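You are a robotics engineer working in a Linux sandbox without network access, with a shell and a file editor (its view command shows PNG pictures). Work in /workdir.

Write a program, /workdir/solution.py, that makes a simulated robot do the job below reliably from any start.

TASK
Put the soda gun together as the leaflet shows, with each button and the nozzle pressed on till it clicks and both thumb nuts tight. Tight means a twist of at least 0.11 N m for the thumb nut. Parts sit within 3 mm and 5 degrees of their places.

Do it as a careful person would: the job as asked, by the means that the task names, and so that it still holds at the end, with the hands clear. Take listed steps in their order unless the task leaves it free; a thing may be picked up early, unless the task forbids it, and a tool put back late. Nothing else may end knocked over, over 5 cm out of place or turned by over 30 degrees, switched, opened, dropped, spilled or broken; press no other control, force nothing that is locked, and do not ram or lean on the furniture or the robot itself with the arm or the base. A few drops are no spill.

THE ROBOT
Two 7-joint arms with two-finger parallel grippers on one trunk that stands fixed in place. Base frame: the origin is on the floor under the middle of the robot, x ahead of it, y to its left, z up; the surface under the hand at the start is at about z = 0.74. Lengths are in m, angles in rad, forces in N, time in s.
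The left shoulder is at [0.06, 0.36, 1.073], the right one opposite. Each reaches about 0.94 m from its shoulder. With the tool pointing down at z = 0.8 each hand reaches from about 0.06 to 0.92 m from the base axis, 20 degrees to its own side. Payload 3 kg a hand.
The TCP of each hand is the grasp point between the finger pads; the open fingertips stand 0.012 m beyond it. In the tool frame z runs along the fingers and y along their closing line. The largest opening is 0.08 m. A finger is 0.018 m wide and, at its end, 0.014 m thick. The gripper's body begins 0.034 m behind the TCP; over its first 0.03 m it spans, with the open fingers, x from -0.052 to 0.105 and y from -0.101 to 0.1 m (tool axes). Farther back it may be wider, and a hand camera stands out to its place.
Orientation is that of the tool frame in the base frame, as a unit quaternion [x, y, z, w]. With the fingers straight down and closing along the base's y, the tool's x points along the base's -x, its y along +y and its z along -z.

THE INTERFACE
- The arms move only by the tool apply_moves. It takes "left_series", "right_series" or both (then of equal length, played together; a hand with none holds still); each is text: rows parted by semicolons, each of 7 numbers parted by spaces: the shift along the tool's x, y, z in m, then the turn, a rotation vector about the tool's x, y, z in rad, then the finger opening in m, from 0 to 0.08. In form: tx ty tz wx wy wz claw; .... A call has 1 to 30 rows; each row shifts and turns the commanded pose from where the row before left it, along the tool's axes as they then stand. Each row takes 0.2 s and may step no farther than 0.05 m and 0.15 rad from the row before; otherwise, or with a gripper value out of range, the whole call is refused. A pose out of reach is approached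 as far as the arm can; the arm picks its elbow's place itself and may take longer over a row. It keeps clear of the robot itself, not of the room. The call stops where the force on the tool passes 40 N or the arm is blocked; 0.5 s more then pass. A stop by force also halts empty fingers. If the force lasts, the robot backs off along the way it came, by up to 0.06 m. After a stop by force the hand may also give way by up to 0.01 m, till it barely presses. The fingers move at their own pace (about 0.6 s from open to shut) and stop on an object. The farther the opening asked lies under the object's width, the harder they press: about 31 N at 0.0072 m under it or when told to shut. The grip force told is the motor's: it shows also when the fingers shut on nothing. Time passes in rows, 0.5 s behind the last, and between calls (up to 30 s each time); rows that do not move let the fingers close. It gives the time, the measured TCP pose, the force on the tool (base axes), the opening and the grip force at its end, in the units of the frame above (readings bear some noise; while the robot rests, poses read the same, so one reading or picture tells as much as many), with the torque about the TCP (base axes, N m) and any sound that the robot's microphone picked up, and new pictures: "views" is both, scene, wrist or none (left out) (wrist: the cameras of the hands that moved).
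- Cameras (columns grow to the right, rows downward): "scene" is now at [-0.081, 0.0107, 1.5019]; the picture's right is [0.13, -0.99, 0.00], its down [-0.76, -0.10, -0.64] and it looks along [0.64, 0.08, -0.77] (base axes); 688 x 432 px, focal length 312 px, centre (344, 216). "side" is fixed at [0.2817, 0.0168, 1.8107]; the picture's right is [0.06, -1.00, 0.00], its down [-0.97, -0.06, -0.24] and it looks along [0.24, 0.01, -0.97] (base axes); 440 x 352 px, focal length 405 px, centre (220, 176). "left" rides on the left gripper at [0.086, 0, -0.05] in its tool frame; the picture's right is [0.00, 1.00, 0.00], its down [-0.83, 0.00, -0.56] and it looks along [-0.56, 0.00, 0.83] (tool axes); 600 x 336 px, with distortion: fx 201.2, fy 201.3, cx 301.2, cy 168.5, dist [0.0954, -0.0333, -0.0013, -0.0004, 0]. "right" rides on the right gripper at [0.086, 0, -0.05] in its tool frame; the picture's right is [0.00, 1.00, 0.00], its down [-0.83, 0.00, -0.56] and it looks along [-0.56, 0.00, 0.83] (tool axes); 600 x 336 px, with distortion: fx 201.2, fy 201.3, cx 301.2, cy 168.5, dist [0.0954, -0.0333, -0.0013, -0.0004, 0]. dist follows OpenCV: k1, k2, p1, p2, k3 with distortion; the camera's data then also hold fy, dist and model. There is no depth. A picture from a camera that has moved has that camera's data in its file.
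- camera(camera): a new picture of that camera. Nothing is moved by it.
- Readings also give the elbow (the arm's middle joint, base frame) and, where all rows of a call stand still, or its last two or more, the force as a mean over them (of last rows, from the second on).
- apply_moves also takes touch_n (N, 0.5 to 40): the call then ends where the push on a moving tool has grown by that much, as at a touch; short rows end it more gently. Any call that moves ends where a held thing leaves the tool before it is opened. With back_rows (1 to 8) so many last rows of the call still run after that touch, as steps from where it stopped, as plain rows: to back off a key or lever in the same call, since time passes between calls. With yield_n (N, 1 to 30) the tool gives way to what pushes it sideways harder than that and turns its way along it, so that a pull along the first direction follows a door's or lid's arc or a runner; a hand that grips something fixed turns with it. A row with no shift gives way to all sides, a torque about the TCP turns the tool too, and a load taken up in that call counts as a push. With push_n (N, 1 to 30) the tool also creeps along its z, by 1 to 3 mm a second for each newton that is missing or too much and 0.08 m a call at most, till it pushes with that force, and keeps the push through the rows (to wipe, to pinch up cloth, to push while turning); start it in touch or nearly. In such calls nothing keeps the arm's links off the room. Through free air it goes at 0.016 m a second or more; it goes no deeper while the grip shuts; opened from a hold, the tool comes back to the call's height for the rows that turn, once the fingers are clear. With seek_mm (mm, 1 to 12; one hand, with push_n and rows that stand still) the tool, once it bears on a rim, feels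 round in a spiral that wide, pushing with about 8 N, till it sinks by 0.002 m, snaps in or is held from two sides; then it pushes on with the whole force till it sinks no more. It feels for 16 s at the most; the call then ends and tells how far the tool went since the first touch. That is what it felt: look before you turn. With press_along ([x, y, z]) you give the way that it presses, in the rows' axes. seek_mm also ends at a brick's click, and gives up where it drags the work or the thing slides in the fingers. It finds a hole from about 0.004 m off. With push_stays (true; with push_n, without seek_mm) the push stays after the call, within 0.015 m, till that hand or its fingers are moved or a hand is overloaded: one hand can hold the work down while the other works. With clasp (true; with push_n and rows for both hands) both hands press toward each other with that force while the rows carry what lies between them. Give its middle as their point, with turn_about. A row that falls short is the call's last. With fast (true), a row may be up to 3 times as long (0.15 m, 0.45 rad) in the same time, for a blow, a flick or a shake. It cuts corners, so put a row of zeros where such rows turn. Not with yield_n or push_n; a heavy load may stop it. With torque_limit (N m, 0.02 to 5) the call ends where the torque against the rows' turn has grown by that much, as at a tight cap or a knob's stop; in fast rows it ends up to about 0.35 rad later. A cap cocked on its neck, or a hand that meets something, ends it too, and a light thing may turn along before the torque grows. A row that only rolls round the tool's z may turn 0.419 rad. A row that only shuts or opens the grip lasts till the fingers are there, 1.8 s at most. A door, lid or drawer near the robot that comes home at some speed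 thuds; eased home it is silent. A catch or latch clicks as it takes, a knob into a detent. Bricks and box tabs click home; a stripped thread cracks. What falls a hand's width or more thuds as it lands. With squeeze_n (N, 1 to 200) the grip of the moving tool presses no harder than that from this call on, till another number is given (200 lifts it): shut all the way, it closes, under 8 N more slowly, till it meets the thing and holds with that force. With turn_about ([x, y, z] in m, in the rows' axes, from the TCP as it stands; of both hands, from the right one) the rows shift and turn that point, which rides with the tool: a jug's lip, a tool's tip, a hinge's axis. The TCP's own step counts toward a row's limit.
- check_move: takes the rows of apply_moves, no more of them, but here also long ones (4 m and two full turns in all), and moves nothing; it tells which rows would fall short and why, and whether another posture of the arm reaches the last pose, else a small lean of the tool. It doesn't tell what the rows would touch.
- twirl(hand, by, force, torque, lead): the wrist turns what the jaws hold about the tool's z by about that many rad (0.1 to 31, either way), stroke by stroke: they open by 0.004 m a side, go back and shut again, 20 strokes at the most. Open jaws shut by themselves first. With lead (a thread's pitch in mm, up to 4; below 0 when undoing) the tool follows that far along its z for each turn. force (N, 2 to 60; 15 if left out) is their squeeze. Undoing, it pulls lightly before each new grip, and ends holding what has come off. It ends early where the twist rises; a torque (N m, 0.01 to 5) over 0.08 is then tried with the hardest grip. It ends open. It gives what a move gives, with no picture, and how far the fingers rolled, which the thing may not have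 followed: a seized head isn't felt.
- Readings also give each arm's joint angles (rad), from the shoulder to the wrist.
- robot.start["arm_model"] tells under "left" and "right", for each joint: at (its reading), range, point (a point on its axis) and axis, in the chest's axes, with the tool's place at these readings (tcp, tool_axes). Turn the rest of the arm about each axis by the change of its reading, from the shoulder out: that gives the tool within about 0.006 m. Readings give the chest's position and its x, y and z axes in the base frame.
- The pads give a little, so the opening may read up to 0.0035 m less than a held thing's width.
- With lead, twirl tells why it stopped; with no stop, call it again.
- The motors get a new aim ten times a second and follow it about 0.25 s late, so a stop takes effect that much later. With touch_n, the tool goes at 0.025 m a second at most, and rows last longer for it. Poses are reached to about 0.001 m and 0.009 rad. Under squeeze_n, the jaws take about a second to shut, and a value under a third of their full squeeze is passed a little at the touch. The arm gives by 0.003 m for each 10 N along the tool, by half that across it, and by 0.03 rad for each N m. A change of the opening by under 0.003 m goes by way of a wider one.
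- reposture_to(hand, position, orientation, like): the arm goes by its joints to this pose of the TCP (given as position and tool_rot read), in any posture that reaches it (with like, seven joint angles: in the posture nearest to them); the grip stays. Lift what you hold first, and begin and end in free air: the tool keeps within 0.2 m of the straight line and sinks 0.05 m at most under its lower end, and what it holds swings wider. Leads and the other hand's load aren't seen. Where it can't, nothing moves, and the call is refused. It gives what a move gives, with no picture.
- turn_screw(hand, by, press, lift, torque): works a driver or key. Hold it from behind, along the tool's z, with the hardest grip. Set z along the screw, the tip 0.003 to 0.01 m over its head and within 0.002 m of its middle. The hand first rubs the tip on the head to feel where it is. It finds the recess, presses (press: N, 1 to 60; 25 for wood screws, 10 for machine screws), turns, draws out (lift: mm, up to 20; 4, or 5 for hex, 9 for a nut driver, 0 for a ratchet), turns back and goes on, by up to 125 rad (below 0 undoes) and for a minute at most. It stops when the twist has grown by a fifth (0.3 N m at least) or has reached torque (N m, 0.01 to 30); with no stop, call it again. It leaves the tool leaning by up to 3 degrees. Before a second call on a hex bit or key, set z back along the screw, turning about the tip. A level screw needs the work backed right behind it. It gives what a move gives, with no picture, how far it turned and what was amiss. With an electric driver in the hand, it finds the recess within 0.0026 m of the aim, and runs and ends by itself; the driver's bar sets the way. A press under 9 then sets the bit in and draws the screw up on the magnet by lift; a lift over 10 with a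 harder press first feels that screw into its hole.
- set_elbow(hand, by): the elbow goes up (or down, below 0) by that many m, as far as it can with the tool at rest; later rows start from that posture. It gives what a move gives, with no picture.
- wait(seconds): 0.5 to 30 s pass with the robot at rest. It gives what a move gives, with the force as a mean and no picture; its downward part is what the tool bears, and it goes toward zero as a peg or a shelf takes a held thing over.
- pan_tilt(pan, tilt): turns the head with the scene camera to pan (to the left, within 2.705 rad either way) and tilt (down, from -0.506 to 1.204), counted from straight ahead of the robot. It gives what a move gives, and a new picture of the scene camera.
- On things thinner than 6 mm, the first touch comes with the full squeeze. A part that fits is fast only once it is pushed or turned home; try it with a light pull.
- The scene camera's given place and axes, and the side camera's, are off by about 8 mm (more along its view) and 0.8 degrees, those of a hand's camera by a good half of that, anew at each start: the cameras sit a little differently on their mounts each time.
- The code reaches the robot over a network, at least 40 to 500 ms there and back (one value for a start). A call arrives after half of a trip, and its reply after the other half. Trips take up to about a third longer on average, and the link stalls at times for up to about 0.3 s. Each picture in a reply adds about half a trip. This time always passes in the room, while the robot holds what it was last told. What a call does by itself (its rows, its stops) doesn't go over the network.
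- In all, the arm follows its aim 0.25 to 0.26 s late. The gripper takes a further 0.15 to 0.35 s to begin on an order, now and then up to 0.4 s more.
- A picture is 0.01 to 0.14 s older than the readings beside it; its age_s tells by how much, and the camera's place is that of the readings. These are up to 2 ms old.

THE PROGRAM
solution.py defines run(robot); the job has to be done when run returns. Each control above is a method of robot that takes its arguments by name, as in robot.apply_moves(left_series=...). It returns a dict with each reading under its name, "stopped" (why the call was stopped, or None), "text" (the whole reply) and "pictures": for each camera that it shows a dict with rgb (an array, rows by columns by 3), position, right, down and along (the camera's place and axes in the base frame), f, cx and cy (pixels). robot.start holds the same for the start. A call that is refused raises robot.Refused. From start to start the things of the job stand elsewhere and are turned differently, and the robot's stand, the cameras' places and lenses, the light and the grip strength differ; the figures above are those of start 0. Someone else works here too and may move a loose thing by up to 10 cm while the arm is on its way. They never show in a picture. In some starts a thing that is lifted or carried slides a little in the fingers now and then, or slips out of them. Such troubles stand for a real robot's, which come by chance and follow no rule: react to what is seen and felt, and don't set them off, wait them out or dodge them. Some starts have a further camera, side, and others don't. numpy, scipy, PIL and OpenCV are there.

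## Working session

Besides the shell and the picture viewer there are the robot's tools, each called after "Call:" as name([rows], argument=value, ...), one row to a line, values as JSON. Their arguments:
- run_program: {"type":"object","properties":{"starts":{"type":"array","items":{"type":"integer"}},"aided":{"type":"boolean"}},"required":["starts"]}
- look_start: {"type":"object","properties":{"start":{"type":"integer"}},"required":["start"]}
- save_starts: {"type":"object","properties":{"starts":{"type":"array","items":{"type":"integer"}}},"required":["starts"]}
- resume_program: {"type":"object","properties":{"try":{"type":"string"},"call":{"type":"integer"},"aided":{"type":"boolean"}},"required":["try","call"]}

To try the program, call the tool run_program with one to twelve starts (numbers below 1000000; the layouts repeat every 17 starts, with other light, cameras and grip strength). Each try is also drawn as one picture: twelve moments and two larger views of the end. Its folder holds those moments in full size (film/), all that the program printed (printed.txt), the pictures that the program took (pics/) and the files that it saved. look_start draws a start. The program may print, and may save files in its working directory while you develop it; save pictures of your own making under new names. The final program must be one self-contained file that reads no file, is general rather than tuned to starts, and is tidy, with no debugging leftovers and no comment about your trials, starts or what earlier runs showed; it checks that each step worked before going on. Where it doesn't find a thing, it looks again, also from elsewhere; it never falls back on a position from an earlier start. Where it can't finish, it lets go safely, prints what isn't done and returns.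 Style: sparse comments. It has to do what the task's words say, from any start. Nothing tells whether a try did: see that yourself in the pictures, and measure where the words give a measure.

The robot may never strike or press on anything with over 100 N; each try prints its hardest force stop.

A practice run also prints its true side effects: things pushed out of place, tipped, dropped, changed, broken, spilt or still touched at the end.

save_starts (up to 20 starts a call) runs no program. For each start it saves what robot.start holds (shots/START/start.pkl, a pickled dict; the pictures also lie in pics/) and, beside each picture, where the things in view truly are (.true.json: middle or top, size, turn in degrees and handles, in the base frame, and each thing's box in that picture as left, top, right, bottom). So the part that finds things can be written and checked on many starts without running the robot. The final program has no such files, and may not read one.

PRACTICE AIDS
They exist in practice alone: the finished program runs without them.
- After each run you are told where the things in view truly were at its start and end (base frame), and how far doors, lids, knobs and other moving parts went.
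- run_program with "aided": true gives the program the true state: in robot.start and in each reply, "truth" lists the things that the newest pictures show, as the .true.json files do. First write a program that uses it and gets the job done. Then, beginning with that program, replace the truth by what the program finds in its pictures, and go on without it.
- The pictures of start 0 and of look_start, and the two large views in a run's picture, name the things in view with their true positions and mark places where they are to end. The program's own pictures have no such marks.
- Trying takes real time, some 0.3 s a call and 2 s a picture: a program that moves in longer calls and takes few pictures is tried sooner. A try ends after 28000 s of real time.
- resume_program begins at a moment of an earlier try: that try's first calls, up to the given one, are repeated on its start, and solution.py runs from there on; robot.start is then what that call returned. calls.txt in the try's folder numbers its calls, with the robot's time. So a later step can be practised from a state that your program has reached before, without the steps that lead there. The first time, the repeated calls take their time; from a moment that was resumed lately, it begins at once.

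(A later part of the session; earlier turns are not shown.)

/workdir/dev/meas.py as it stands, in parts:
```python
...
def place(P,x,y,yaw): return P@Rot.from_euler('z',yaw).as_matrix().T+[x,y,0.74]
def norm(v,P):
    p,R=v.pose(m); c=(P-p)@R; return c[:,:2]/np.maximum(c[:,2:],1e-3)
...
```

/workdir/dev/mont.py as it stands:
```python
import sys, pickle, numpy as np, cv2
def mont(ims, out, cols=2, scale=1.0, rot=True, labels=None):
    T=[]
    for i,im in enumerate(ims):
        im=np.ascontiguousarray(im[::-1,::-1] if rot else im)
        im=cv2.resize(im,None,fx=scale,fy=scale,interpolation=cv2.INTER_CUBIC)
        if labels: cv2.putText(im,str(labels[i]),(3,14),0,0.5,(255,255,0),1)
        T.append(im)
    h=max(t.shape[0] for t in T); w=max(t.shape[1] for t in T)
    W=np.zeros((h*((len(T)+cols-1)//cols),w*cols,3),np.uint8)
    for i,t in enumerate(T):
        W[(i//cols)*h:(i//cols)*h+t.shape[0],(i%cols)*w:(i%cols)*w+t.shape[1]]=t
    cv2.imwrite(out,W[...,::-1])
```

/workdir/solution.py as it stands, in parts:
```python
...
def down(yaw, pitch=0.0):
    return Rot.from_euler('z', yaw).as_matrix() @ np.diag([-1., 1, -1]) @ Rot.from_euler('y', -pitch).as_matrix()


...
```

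View /workdir/v/a.png

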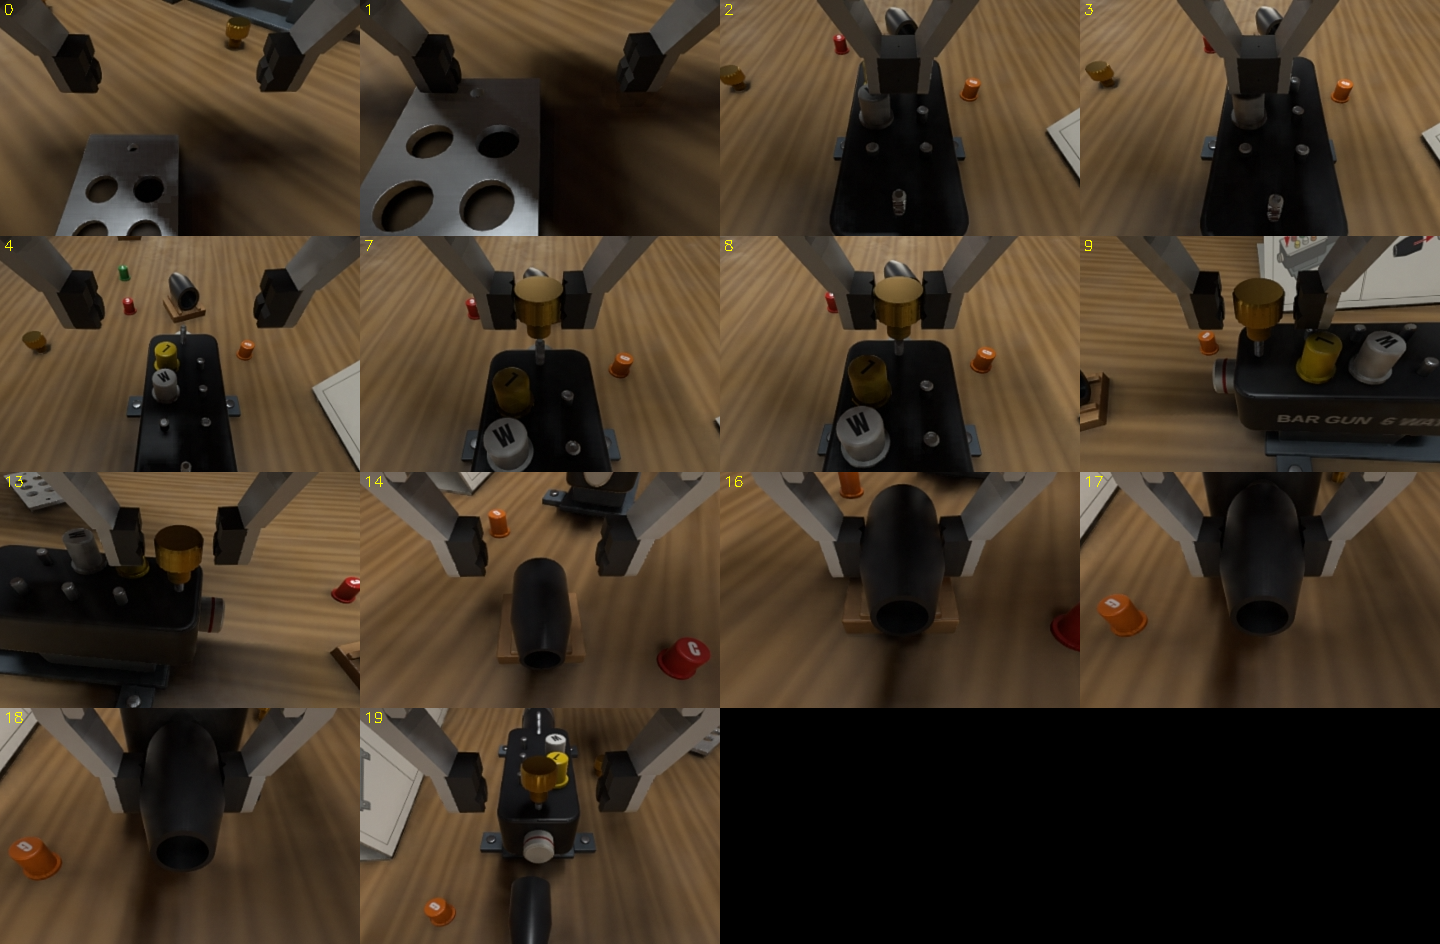

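View /workdir/runs/006_start0/film.png

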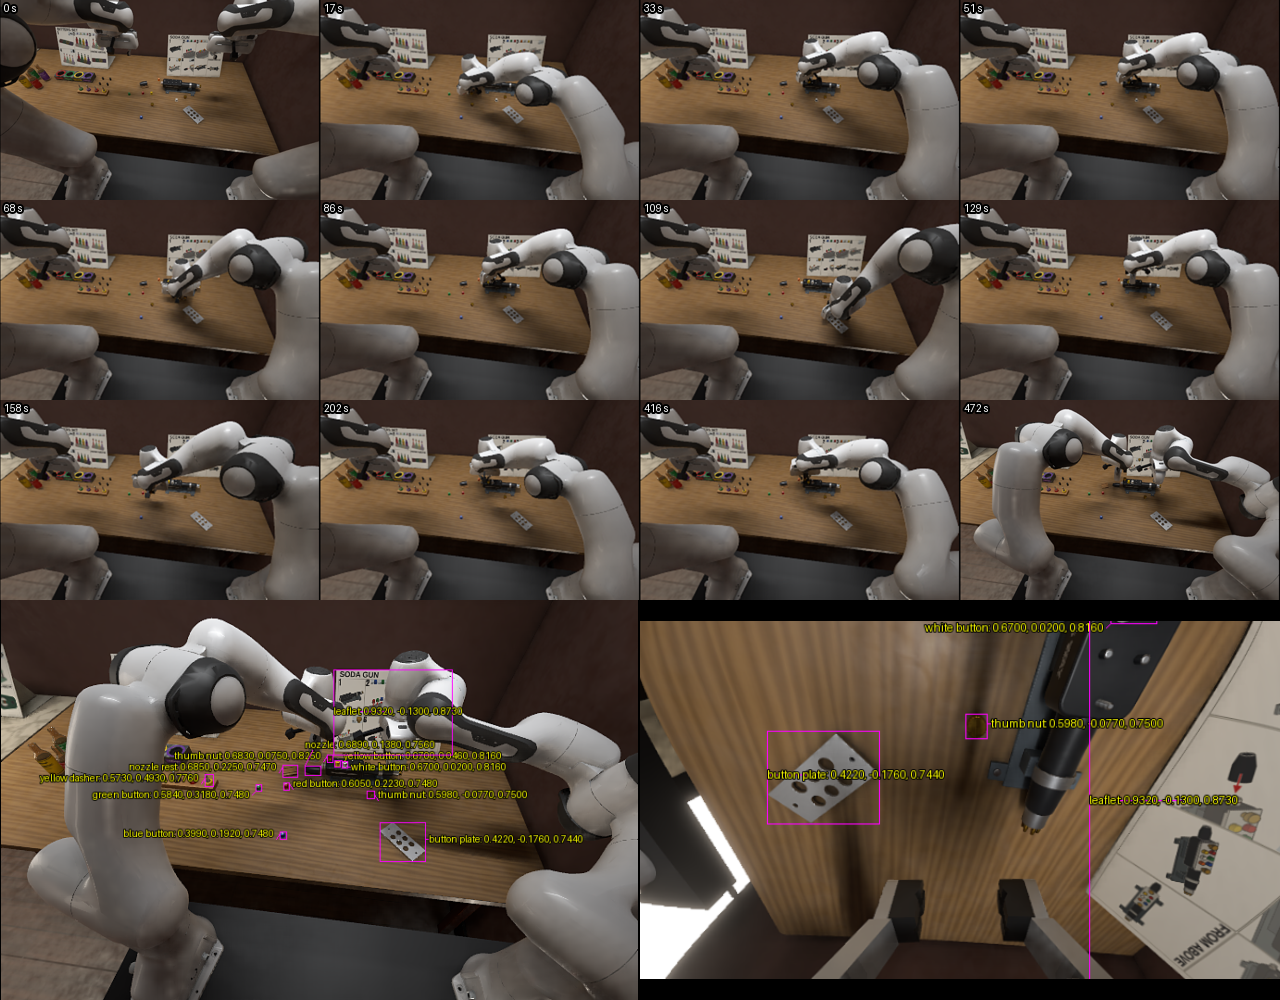

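```bash
cd /workdir
cat > dev/p0_head.py <<'EOF'
"""Assemble the soda gun: six buttons, the plate, two thumb nuts and the nozzle."""
from collections import namedtuple

import cv2
import numpy as np
from scipy import ndimage
from scipy.optimize import least_squares
from scipy.spatial.transform import Rotation

MM = 0.001
UP = np.array([0.0, 0.0, 1.0])
TABLE = 0.74

# The hand, in its tool frame.
CAMERA_AT = np.array([0.086, 0.0, -0.05])
CAMERA_AXES = np.array([[0.0, -0.8269, -0.5623], [1.0, 0.0, 0.0], [0.0, -0.5623, 0.8269]])
FINGERTIP = 0.012
OPEN, SHUT = 0.08, 0.0

Pose = namedtuple("Pose", "p yaw pitch")


class Trouble(Exception):
    """A step did not work."""


def turn(axis, angle):
    return Rotation.from_euler(axis, angle).as_matrix()


def tool_axes(yaw, pitch):
    """Fingers down. At yaw 0 the camera is on the robot's side; a positive pitch lowers it."""
    return turn("z", yaw) @ np.diag([-1.0, 1.0, -1.0]) @ turn("y", -pitch)


def wrap(angle, about=0.0):
    return about + (angle - about + np.pi) % (2 * np.pi) - np.pi


def heading(yaw):
    return np.array([np.cos(yaw), np.sin(yaw), 0.0])


def gap(a, b):
    return float(np.hypot(a[0] - b[0], a[1] - b[1]))


EOF
cat > dev/p1_view.py <<'EOF'
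# ---------------------------------------------------------------- pictures

class View:
    """A hand camera's picture. The mount (shift, turn) corrects the camera's given place."""

    def __init__(self, picture, opening, mount):
        self.rgb = np.asarray(picture["rgb"], np.float32)
        self.given_at = np.array(picture["position"], float)
        axes = np.array([picture["right"], picture["down"], picture["along"]], float).T
        self.given_axes = Rotation.from_matrix(axes).as_matrix()
        self.focal = np.array([picture["f"], picture.get("fy", picture["f"])], float)
        self.centre = np.array([picture["cx"], picture["cy"]], float) - 0.5
        self.dist = np.array(picture.get("dist", np.zeros(5)), float)
        self.tool_axes = Rotation.from_matrix(self.given_axes @ CAMERA_AXES.T).as_matrix()
        self.tool_at = self.given_at - self.tool_axes @ CAMERA_AT
        self.opening = opening
        self.set_mount(mount)

    def set_mount(self, mount):
        self.at = self.given_at + self.given_axes @ mount[:3]
        self.axes = self.given_axes @ Rotation.from_rotvec(mount[3:]).as_matrix()

    def flat(self, points):
        local = (points - self.at) @ self.axes
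        return local[..., :2] / np.maximum(local[..., 2:], 1e-3)

    def project(self, points):
        flat = self.flat(points)
        x, y = flat[..., 0], flat[..., 1]
        k1, k2, p1, p2, k3 = self.dist
        r2 = np.minimum(x * x + y * y, 3.0)
        gain = 1 + r2 * (k1 + r2 * (k2 + r2 * k3))
        bent = np.stack([x * gain + 2 * p1 * x * y + p2 * (r2 + 2 * x * x),
                         y * gain + 2 * p2 * x * y + p1 * (r2 + 2 * y * y)], -1)
        return bent * self.focal + self.centre

    def on_plane(self, pixel, z):
        lens = np.array([[self.focal[0], 0, self.centre[0]], [0, self.focal[1], self.centre[1]], [0, 0, 1]])
        flat = cv2.undistortPoints(np.array(pixel, float).reshape(1, 1, 2), lens, self.dist)[0, 0]
        ray = self.axes @ np.append(flat, 1.0)
        return self.at + ray * (z - self.at[2]) / min(ray[2], -1e-3)


EOF
cat > dev/p4_arm.py <<'EOF'
# ---------------------------------------------------------------- arms

class Arm:
    """One arm, steered from its measured pose."""

    def __init__(self, link, side):
        self.link, self.side = link, side
        self.sign = 1 if side == "left" else -1
        self.shoulder = np.array([0.06, 0.36 * self.sign, 1.073])
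        self.claw = OPEN
        self.mount = np.zeros(6)
        self.offset, self.skew = np.zeros(3), np.eye(3)

    def read(self, name):
        return np.array(self.link.reply[f"{self.side}_{name}"], float)

    @property
    def at(self):
        return self.read("position") + self.offset

    @property
    def axes(self):
        return self.skew @ Rotation.from_quat(self.read("tool_rot")).as_matrix()

    @property
    def width(self):
        return float(self.read("gripper_width"))

    def bearing(self, p):
        return float(np.arctan2(p[1] - self.shoulder[1], p[0] - self.shoulder[0]))

    @property
    def pose(self):
        axes = self.axes
        wrist_yaw = self.bearing(self.at) + self.sign * self.read("joint angles")[6]
        yaw = wrap(np.arctan2(-axes[0, 1], axes[1, 1]), wrist_yaw)
        return Pose(self.at, yaw, float(np.arctan2(-axes[2, 0], -axes[2, 2])))

    def unwound(self, p, yaw):
        """The same yaw, counted within the range of the last joint."""
        return wrap(yaw, self.bearing(p) - self.sign * np.pi / 4)

    def play(self, rows, **options):
        series = "; ".join(" ".join(f"{v:.5f}" for v in (*row, self.claw)) for row in rows)
        return self.link.call("apply_moves", **{f"{self.side}_series": series}, **options)

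    def move(self, goal, step=0.04, rest=0, **options):
        """Goes in a straight line; tells whether nothing stopped it."""
        start, axes = self.pose, self.axes
        turns, leans = self.unwound(goal.p, goal.yaw) - start.yaw, goal.pitch - start.pitch
        count = int(np.linalg.norm(goal.p - start.p) / step + np.hypot(turns, leans) / 0.13) + 1
        rows = []
        for share in np.arange(1, count + 1) / count:
            ahead = tool_axes(start.yaw + share * turns, start.pitch + share * leans)
            rows.append([*axes.T @ (goal.p - start.p) / count, *Rotation.from_matrix(axes.T @ ahead).as_rotvec()])
            axes = ahead
        rows += [np.zeros(6)] * rest
        return not any(self.play(rows[i:i + 30], **options)["stopped"] for i in range(0, len(rows), 30))

    def look(self):
        picture = self.play([np.zeros(6)], views="wrist")["pictures"].get(self.side)
        if picture is None:
            picture = self.link.robot.camera(camera=self.side)["pictures"][self.side]
        view = View(picture, self.width, self.mount)
        # A picture tells the pose more finely than the readings do.
        self.offset = view.tool_at - self.read("position")
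        self.skew = view.tool_axes @ Rotation.from_quat(self.read("tool_rot")).as_matrix().T
        return view


class Link:
    """The robot and its newest reply."""

    def __init__(self, robot):
        self.robot, self.reply = robot, robot.start

    def call(self, name, **arguments):
        self.reply = getattr(self.robot, name)(**arguments)
        return self.reply


EOF
cat > dev/e6.py <<'EOF'
import pickle
def run(robot):
    link = Link(robot)
    L, R = Arm(link, 'left'), Arm(link, 'right')
    out = []
    def park(a):
        a.move(Pose(np.array([0.36, 0.38 * a.sign, 1.06]), 0, 0))
    park(L); park(R)
    for a in (R, L):
        for x, y, z, yaw, pitch in [(0.52, 0.25, 1.03, 0, -0.5), (0.52, 0.02, 1.03, 0, -0.5), (0.68, 0.04, 1.03, 0, -0.3), (0.68, 0.25, 1.03, 0, -0.4)]:
            g = Pose(np.array([x, y * a.sign, z]), yaw, pitch)
            a.move(g, rest=1)
            v = a.look()
            print(a.side, np.round((a.at - g.p) * 1e3), np.round(a.pose[1:], 2), a.read('elbow'), a.read('joint angles'))
            out.append(dict(side=a.side, pic=link.reply['pictures'][a.side], width=a.width, truth=link.reply.get('truth')))
        park(a)
    pickle.dump(out, open('shots.pkl', 'wb'))
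EOF
cat dev/p0_head.py dev/p1_view.py dev/p4_arm.py dev/e6.py > solution.py
```

```text
(no output)
```

Call:
run_program(starts=[17], aided=true)

```text
start 17: the program ran to its end; ended at 35 s after 20 calls; force stops 0; side effects: none; picture: runs/007_start17/film.png
truly, at the start (base frame, m): button plate middle [0.462, -0.129, 0.744], turned 44.0 degrees; red button middle [0.605, 0.223, 0.748], turned -165.0 degrees; green button middle [0.584, 0.318, 0.748], turned -169.0 degrees; blue button middle [0.399, 0.192, 0.748], turned -44.0 degrees; yellow button middle [0.61, 0.161, 0.748], turned 143.0 degrees; white button middle [0.568, -0.019, 0.748], turned -17.0 degrees; orange button middle [0.761, 0.128, 0.748], turned 58.0 degrees; thumb nut middle [0.504, 0.139, 0.75], turned 176.0 degrees; thumb nut middle [0.598, -0.077, 0.75], turned 75.0 degrees; nozzle middle [0.682, 0.234, 0.765], turned -167.0 degrees; nozzle rest middle [0.686, 0.226, 0.747], turned -69.0 degrees; yellow dasher middle [0.573, 0.493, 0.776], turned 90.0 degrees; dust cap middle [0.658, 0.505, 0.75], turned 90.0 degrees; red dasher middle [0.573, 0.551, 0.776], turned 90.0 degrees; leaflet middle [0.932, -0.13, 0.873], turned -86.0 degrees; dust cap middle [0.718, 0.505, 0.75], turned 90.0 degrees
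truly, at the end (base frame, m): button plate middle [0.462, -0.129, 0.744], turned 44.0 degrees; red button middle [0.605, 0.223, 0.748], turned -165.0 degrees; green button middle [0.584, 0.318, 0.748], turned -169.0 degrees; blue button middle [0.399, 0.192, 0.748], turned -44.0 degrees; yellow button middle [0.61, 0.161, 0.748], turned 143.0 degrees; white button middle [0.568, -0.019, 0.748], turned -17.0 degrees; orange button middle [0.761, 0.128, 0.748], turned 58.0 degrees; thumb nut middle [0.504, 0.139, 0.75], turned 176.0 degrees; thumb nut middle [0.598, -0.077, 0.75], turned 75.0 degrees; nozzle middle [0.682, 0.234, 0.765], turned -167.0 degrees; yellow dasher middle [0.573, 0.493, 0.776], turned 90.0 degrees; red dasher middle [0.573, 0.551, 0.776], turned 90.0 degrees; drying block middle [0.573, 0.58, 0.75], turned -90.0 degrees; purple dasher middle [0.573, 0.609, 0.776], turned 90.0 degrees; dust cap middle [0.658, 0.505, 0.75], turned 90.0 degrees
right [-0. -2. -0.] [ 0.   -0.51] [ 0.1783 -0.3411  1.3752] [0.175 0.124 0.016 1.981 0.089 1.534 0.166]
right [-0. -2.  1.] [ 0.  -0.5] [ 0.2323 -0.2733  1.3382] [0.386 0.372 0.183 1.648 0.197 1.552 0.524]
right [0. 1. 0.] [-0.  -0.3] [ 0.3128 -0.25    1.2452] [0.372 0.759 0.115 1.016 0.049 1.641 0.468]
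right [-2. -0.  0.] [-0.  -0.4] [ 0.293  -0.3294  1.2981] [0.12  0.552 0.042 1.346 0.049 1.637 0.155]
left [1. 2. 1.] [ 0.   -0.49] [0.1776 0.3409 1.3778] [0.131 0.117 0.063 1.983 0.084 1.525 0.173]
left [-3. -2. -3.] [ 0.  -0.5] [0.2346 0.2759 1.3335] [0.354 0.382 0.23  1.646 0.185 1.55  0.543]
left [0. 1. 2.] [-0.  -0.3] [0.3156 0.2534 1.2458] [0.346 0.754 0.157 1.021 0.028 1.641 0.468]
left [3. 0. 1.] [-0.   -0.39] [0.3003 0.3275 1.2948] [0.098 0.567 0.079 1.318 0.021 1.646 0.169]
```

```bash
cd /workdir; cat runs/007_start17/printed.txt;  python3 -c "
import sys; sys.path.insert(0,'dev')
from mont import *
S=pickle.load(open('runs/007_start17/shots.pkl','rb'))
mont([s['pic']['rgb'] for s in S],'v/a.png',2,1.0,labels=list(range(40)))
"
```

```text
right [-0. -2. -0.] [ 0.   -0.51] [ 0.1783 -0.3411  1.3752] [0.175 0.124 0.016 1.981 0.089 1.534 0.166]
right [-0. -2.  1.] [ 0.  -0.5] [ 0.2323 -0.2733  1.3382] [0.386 0.372 0.183 1.648 0.197 1.552 0.524]
right [0. 1. 0.] [-0.  -0.3] [ 0.3128 -0.25    1.2452] [0.372 0.759 0.115 1.016 0.049 1.641 0.468]
right [-2. -0.  0.] [-0.  -0.4] [ 0.293  -0.3294  1.2981] [0.12  0.552 0.042 1.346 0.049 1.637 0.155]
left [1. 2. 1.] [ 0.   -0.49] [0.1776 0.3409 1.3778] [0.131 0.117 0.063 1.983 0.084 1.525 0.173]
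left [-3. -2. -3.] [ 0.  -0.5] [0.2346 0.2759 1.3335] [0.354 0.382 0.23  1.646 0.185 1.55  0.543]
left [0. 1. 2.] [-0.  -0.3] [0.3156 0.2534 1.2458] [0.346 0.754 0.157 1.021 0.028 1.641 0.468]
left [3. 0. 1.] [-0.   -0.39] [0.3003 0.3275 1.2948] [0.098 0.567 0.079 1.318 0.021 1.646 0.169]
```

View /workdir/v/a.png

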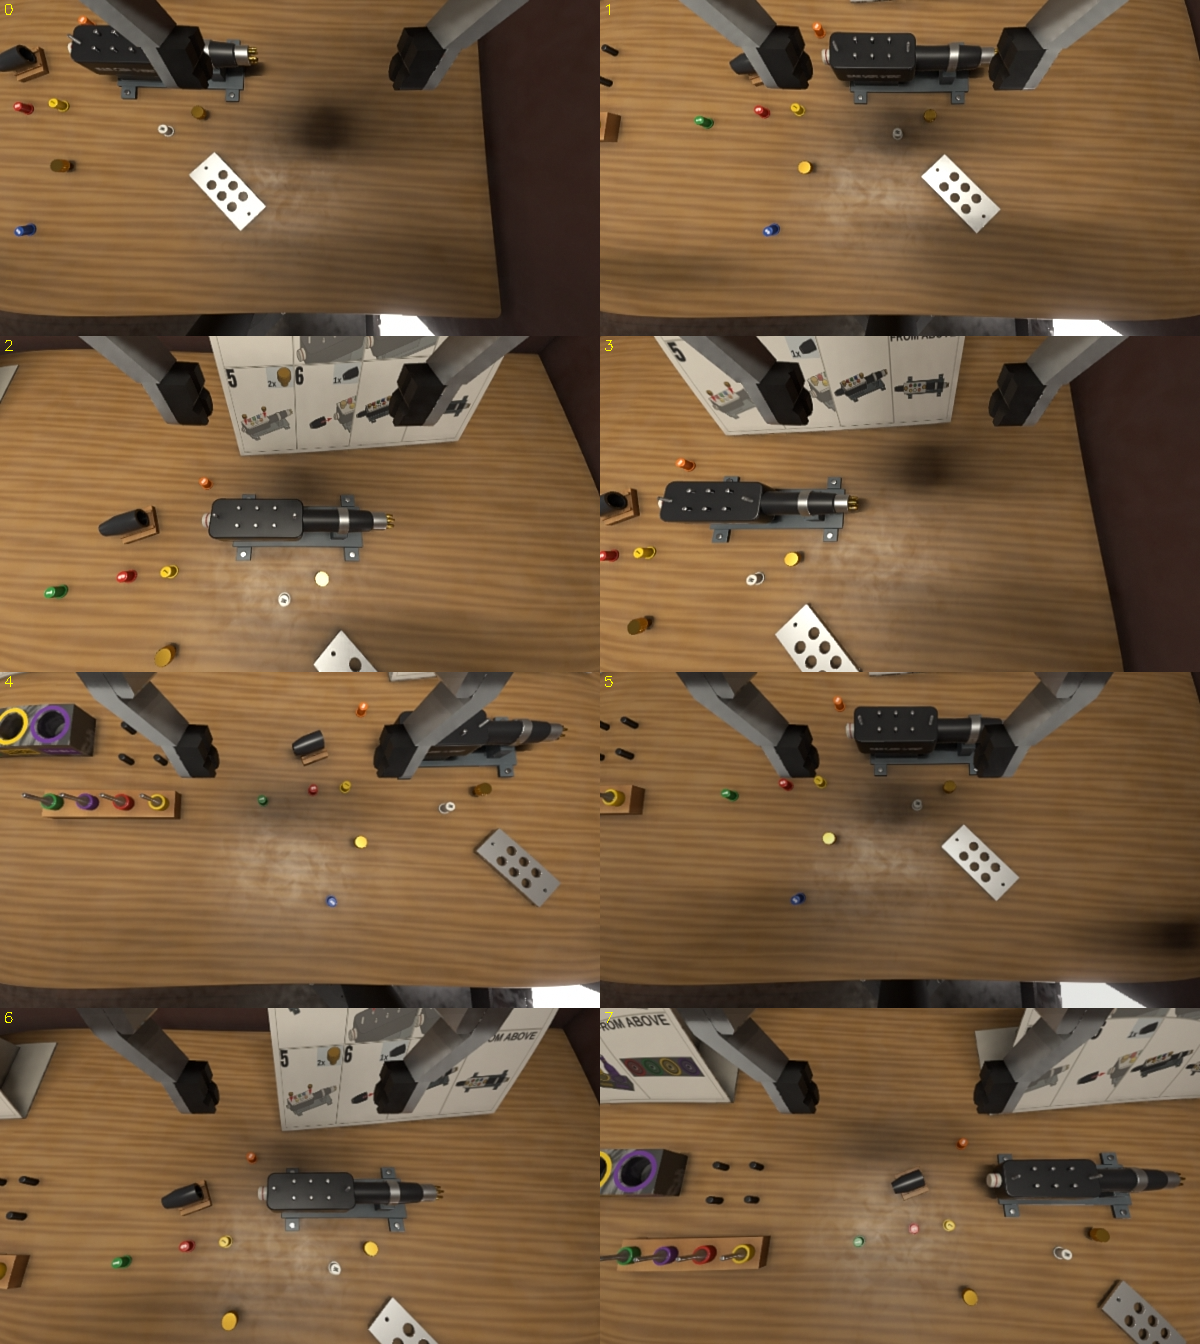

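```bash
cd /workdir && ls && ls dev runs
```

```text
dev
pics
runs
shots
solution.py
start0
v
dev:
ba.py
base.py
e1.py
e2.py
e3.py
e4.py
e5.py
e6.py
geo.py
gun0.pkl
gun0b.pkl
m0_6.npy
m0_9.npy
meas.py
meas2.py
mont.py
p0_head.py
p1_view.py
p4_arm.py

runs:
002_start0
003_start0
004_start0
005_start0
006_start0
007_start17
```

```bash
cd /workdir && cat dev/p0_head.py dev/p1_view.py dev/p4_arm.py dev/e6.py
```

```text
"""Assemble the soda gun: six buttons, the plate, two thumb nuts and the nozzle."""
from collections import namedtuple

import cv2
import numpy as np
from scipy import ndimage
from scipy.optimize import least_squares
from scipy.spatial.transform import Rotation

MM = 0.001
UP = np.array([0.0, 0.0, 1.0])
TABLE = 0.74

# The hand, in its tool frame.
CAMERA_AT = np.array([0.086, 0.0, -0.05])
CAMERA_AXES = np.array([[0.0, -0.8269, -0.5623], [1.0, 0.0, 0.0], [0.0, -0.5623, 0.8269]])
FINGERTIP = 0.012
OPEN, SHUT = 0.08, 0.0

Pose = namedtuple("Pose", "p yaw pitch")


class Trouble(Exception):
    """A step did not work."""


def turn(axis, angle):
    return Rotation.from_euler(axis, angle).as_matrix()


def tool_axes(yaw, pitch):
    """Fingers down. At yaw 0 the camera is on the robot's side; a positive pitch lowers it."""
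    return turn("z", yaw) @ np.diag([-1.0, 1.0, -1.0]) @ turn("y", -pitch)


def wrap(angle, about=0.0):
    return about + (angle - about + np.pi) % (2 * np.pi) - np.pi


def heading(yaw):
    return np.array([np.cos(yaw), np.sin(yaw), 0.0])


def gap(a, b):
    return float(np.hypot(a[0] - b[0], a[1] - b[1]))


# ---------------------------------------------------------------- pictures

class View:
    """A hand camera's picture. The mount (shift, turn) corrects the camera's given place."""

    def __init__(self, picture, opening, mount):
        self.rgb = np.asarray(picture["rgb"], np.float32)
        self.given_at = np.array(picture["position"], float)
        axes = np.array([picture["right"], picture["down"], picture["along"]], float).T
        self.given_axes = Rotation.from_matrix(axes).as_matrix()
        self.focal = np.array([picture["f"], picture.get("fy", picture["f"])], float)
        self.centre = np.array([picture["cx"], picture["cy"]], float) - 0.5
        self.dist = np.array(picture.get("dist", np.zeros(5)), float)
        self.tool_axes = Rotation.from_matrix(self.given_axes @ CAMERA_AXES.T).as_matrix()
        self.tool_at = self.given_at - self.tool_axes @ CAMERA_AT
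        self.opening = opening
        self.set_mount(mount)

    def set_mount(self, mount):
        self.at = self.given_at + self.given_axes @ mount[:3]
        self.axes = self.given_axes @ Rotation.from_rotvec(mount[3:]).as_matrix()

    def flat(self, points):
        local = (points - self.at) @ self.axes
        return local[..., :2] / np.maximum(local[..., 2:], 1e-3)

    def project(self, points):
        flat = self.flat(points)
        x, y = flat[..., 0], flat[..., 1]
        k1, k2, p1, p2, k3 = self.dist
        r2 = np.minimum(x * x + y * y, 3.0)
        gain = 1 + r2 * (k1 + r2 * (k2 + r2 * k3))
        bent = np.stack([x * gain + 2 * p1 * x * y + p2 * (r2 + 2 * x * x),
                         y * gain + 2 * p2 * x * y + p1 * (r2 + 2 * y * y)], -1)
        return bent * self.focal + self.centre

    def on_plane(self, pixel, z):
        lens = np.array([[self.focal[0], 0, self.centre[0]], [0, self.focal[1], self.centre[1]], [0, 0, 1]])
        flat = cv2.undistortPoints(np.array(pixel, float).reshape(1, 1, 2), lens, self.dist)[0, 0]
        ray = self.axes @ np.append(flat, 1.0)
        return self.at + ray * (z - self.at[2]) / min(ray[2], -1e-3)


# ---------------------------------------------------------------- arms

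class Arm:
    """One arm, steered from its measured pose."""

    def __init__(self, link, side):
        self.link, self.side = link, side
        self.sign = 1 if side == "left" else -1
        self.shoulder = np.array([0.06, 0.36 * self.sign, 1.073])
        self.claw = OPEN
        self.mount = np.zeros(6)
        self.offset, self.skew = np.zeros(3), np.eye(3)

    def read(self, name):
        return np.array(self.link.reply[f"{self.side}_{name}"], float)

    @property
    def at(self):
        return self.read("position") + self.offset

    @property
    def axes(self):
        return self.skew @ Rotation.from_quat(self.read("tool_rot")).as_matrix()

    @property
    def width(self):
        return float(self.read("gripper_width"))

    def bearing(self, p):
        return float(np.arctan2(p[1] - self.shoulder[1], p[0] - self.shoulder[0]))

    @property
    def pose(self):
        axes = self.axes
        wrist_yaw = self.bearing(self.at) + self.sign * self.read("joint angles")[6]
        yaw = wrap(np.arctan2(-axes[0, 1], axes[1, 1]), wrist_yaw)
        return Pose(self.at, yaw, float(np.arctan2(-axes[2, 0], -axes[2, 2])))

    def unwound(self, p, yaw):
        """The same yaw, counted within the range of the last joint."""
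        return wrap(yaw, self.bearing(p) - self.sign * np.pi / 4)

    def play(self, rows, **options):
        series = "; ".join(" ".join(f"{v:.5f}" for v in (*row, self.claw)) for row in rows)
        return self.link.call("apply_moves", **{f"{self.side}_series": series}, **options)

    def move(self, goal, step=0.04, rest=0, **options):
        """Goes in a straight line; tells whether nothing stopped it."""
        start, axes = self.pose, self.axes
        turns, leans = self.unwound(goal.p, goal.yaw) - start.yaw, goal.pitch - start.pitch
        count = int(np.linalg.norm(goal.p - start.p) / step + np.hypot(turns, leans) / 0.13) + 1
        rows = []
        for share in np.arange(1, count + 1) / count:
            ahead = tool_axes(start.yaw + share * turns, start.pitch + share * leans)
            rows.append([*axes.T @ (goal.p - start.p) / count, *Rotation.from_matrix(axes.T @ ahead).as_rotvec()])
            axes = ahead
        rows += [np.zeros(6)] * rest
        return not any(self.play(rows[i:i + 30], **options)["stopped"] for i in range(0, len(rows), 30))

    def look(self):
        picture = self.play([np.zeros(6)], views="wrist")["pictures"].get(self.side)
        if picture is None:
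            picture = self.link.robot.camera(camera=self.side)["pictures"][self.side]
        view = View(picture, self.width, self.mount)
        # A picture tells the pose more finely than the readings do.
        self.offset = view.tool_at - self.read("position")
        self.skew = view.tool_axes @ Rotation.from_quat(self.read("tool_rot")).as_matrix().T
        return view


class Link:
    """The robot and its newest reply."""

    def __init__(self, robot):
        self.robot, self.reply = robot, robot.start

    def call(self, name, **arguments):
        self.reply = getattr(self.robot, name)(**arguments)
        return self.reply


import pickle
def run(robot):
    link = Link(robot)
    L, R = Arm(link, 'left'), Arm(link, 'right')
    out = []
    def park(a):
        a.move(Pose(np.array([0.36, 0.38 * a.sign, 1.06]), 0, 0))
    park(L); park(R)
    for a in (R, L):
        for x, y, z, yaw, pitch in [(0.52, 0.25, 1.03, 0, -0.5), (0.52, 0.02, 1.03, 0, -0.5), (0.68, 0.04, 1.03, 0, -0.3), (0.68, 0.25, 1.03, 0, -0.4)]:
            g = Pose(np.array([x, y * a.sign, z]), yaw, pitch)
            a.move(g, rest=1)
            v = a.look()
            print(a.side, np.round((a.at - g.p) * 1e3), np.round(a.pose[1:], 2), a.read('elbow'), a.read('joint angles'))
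            out.append(dict(side=a.side, pic=link.reply['pictures'][a.side], width=a.width, truth=link.reply.get('truth')))
        park(a)
    pickle.dump(out, open('shots.pkl', 'wb'))
```

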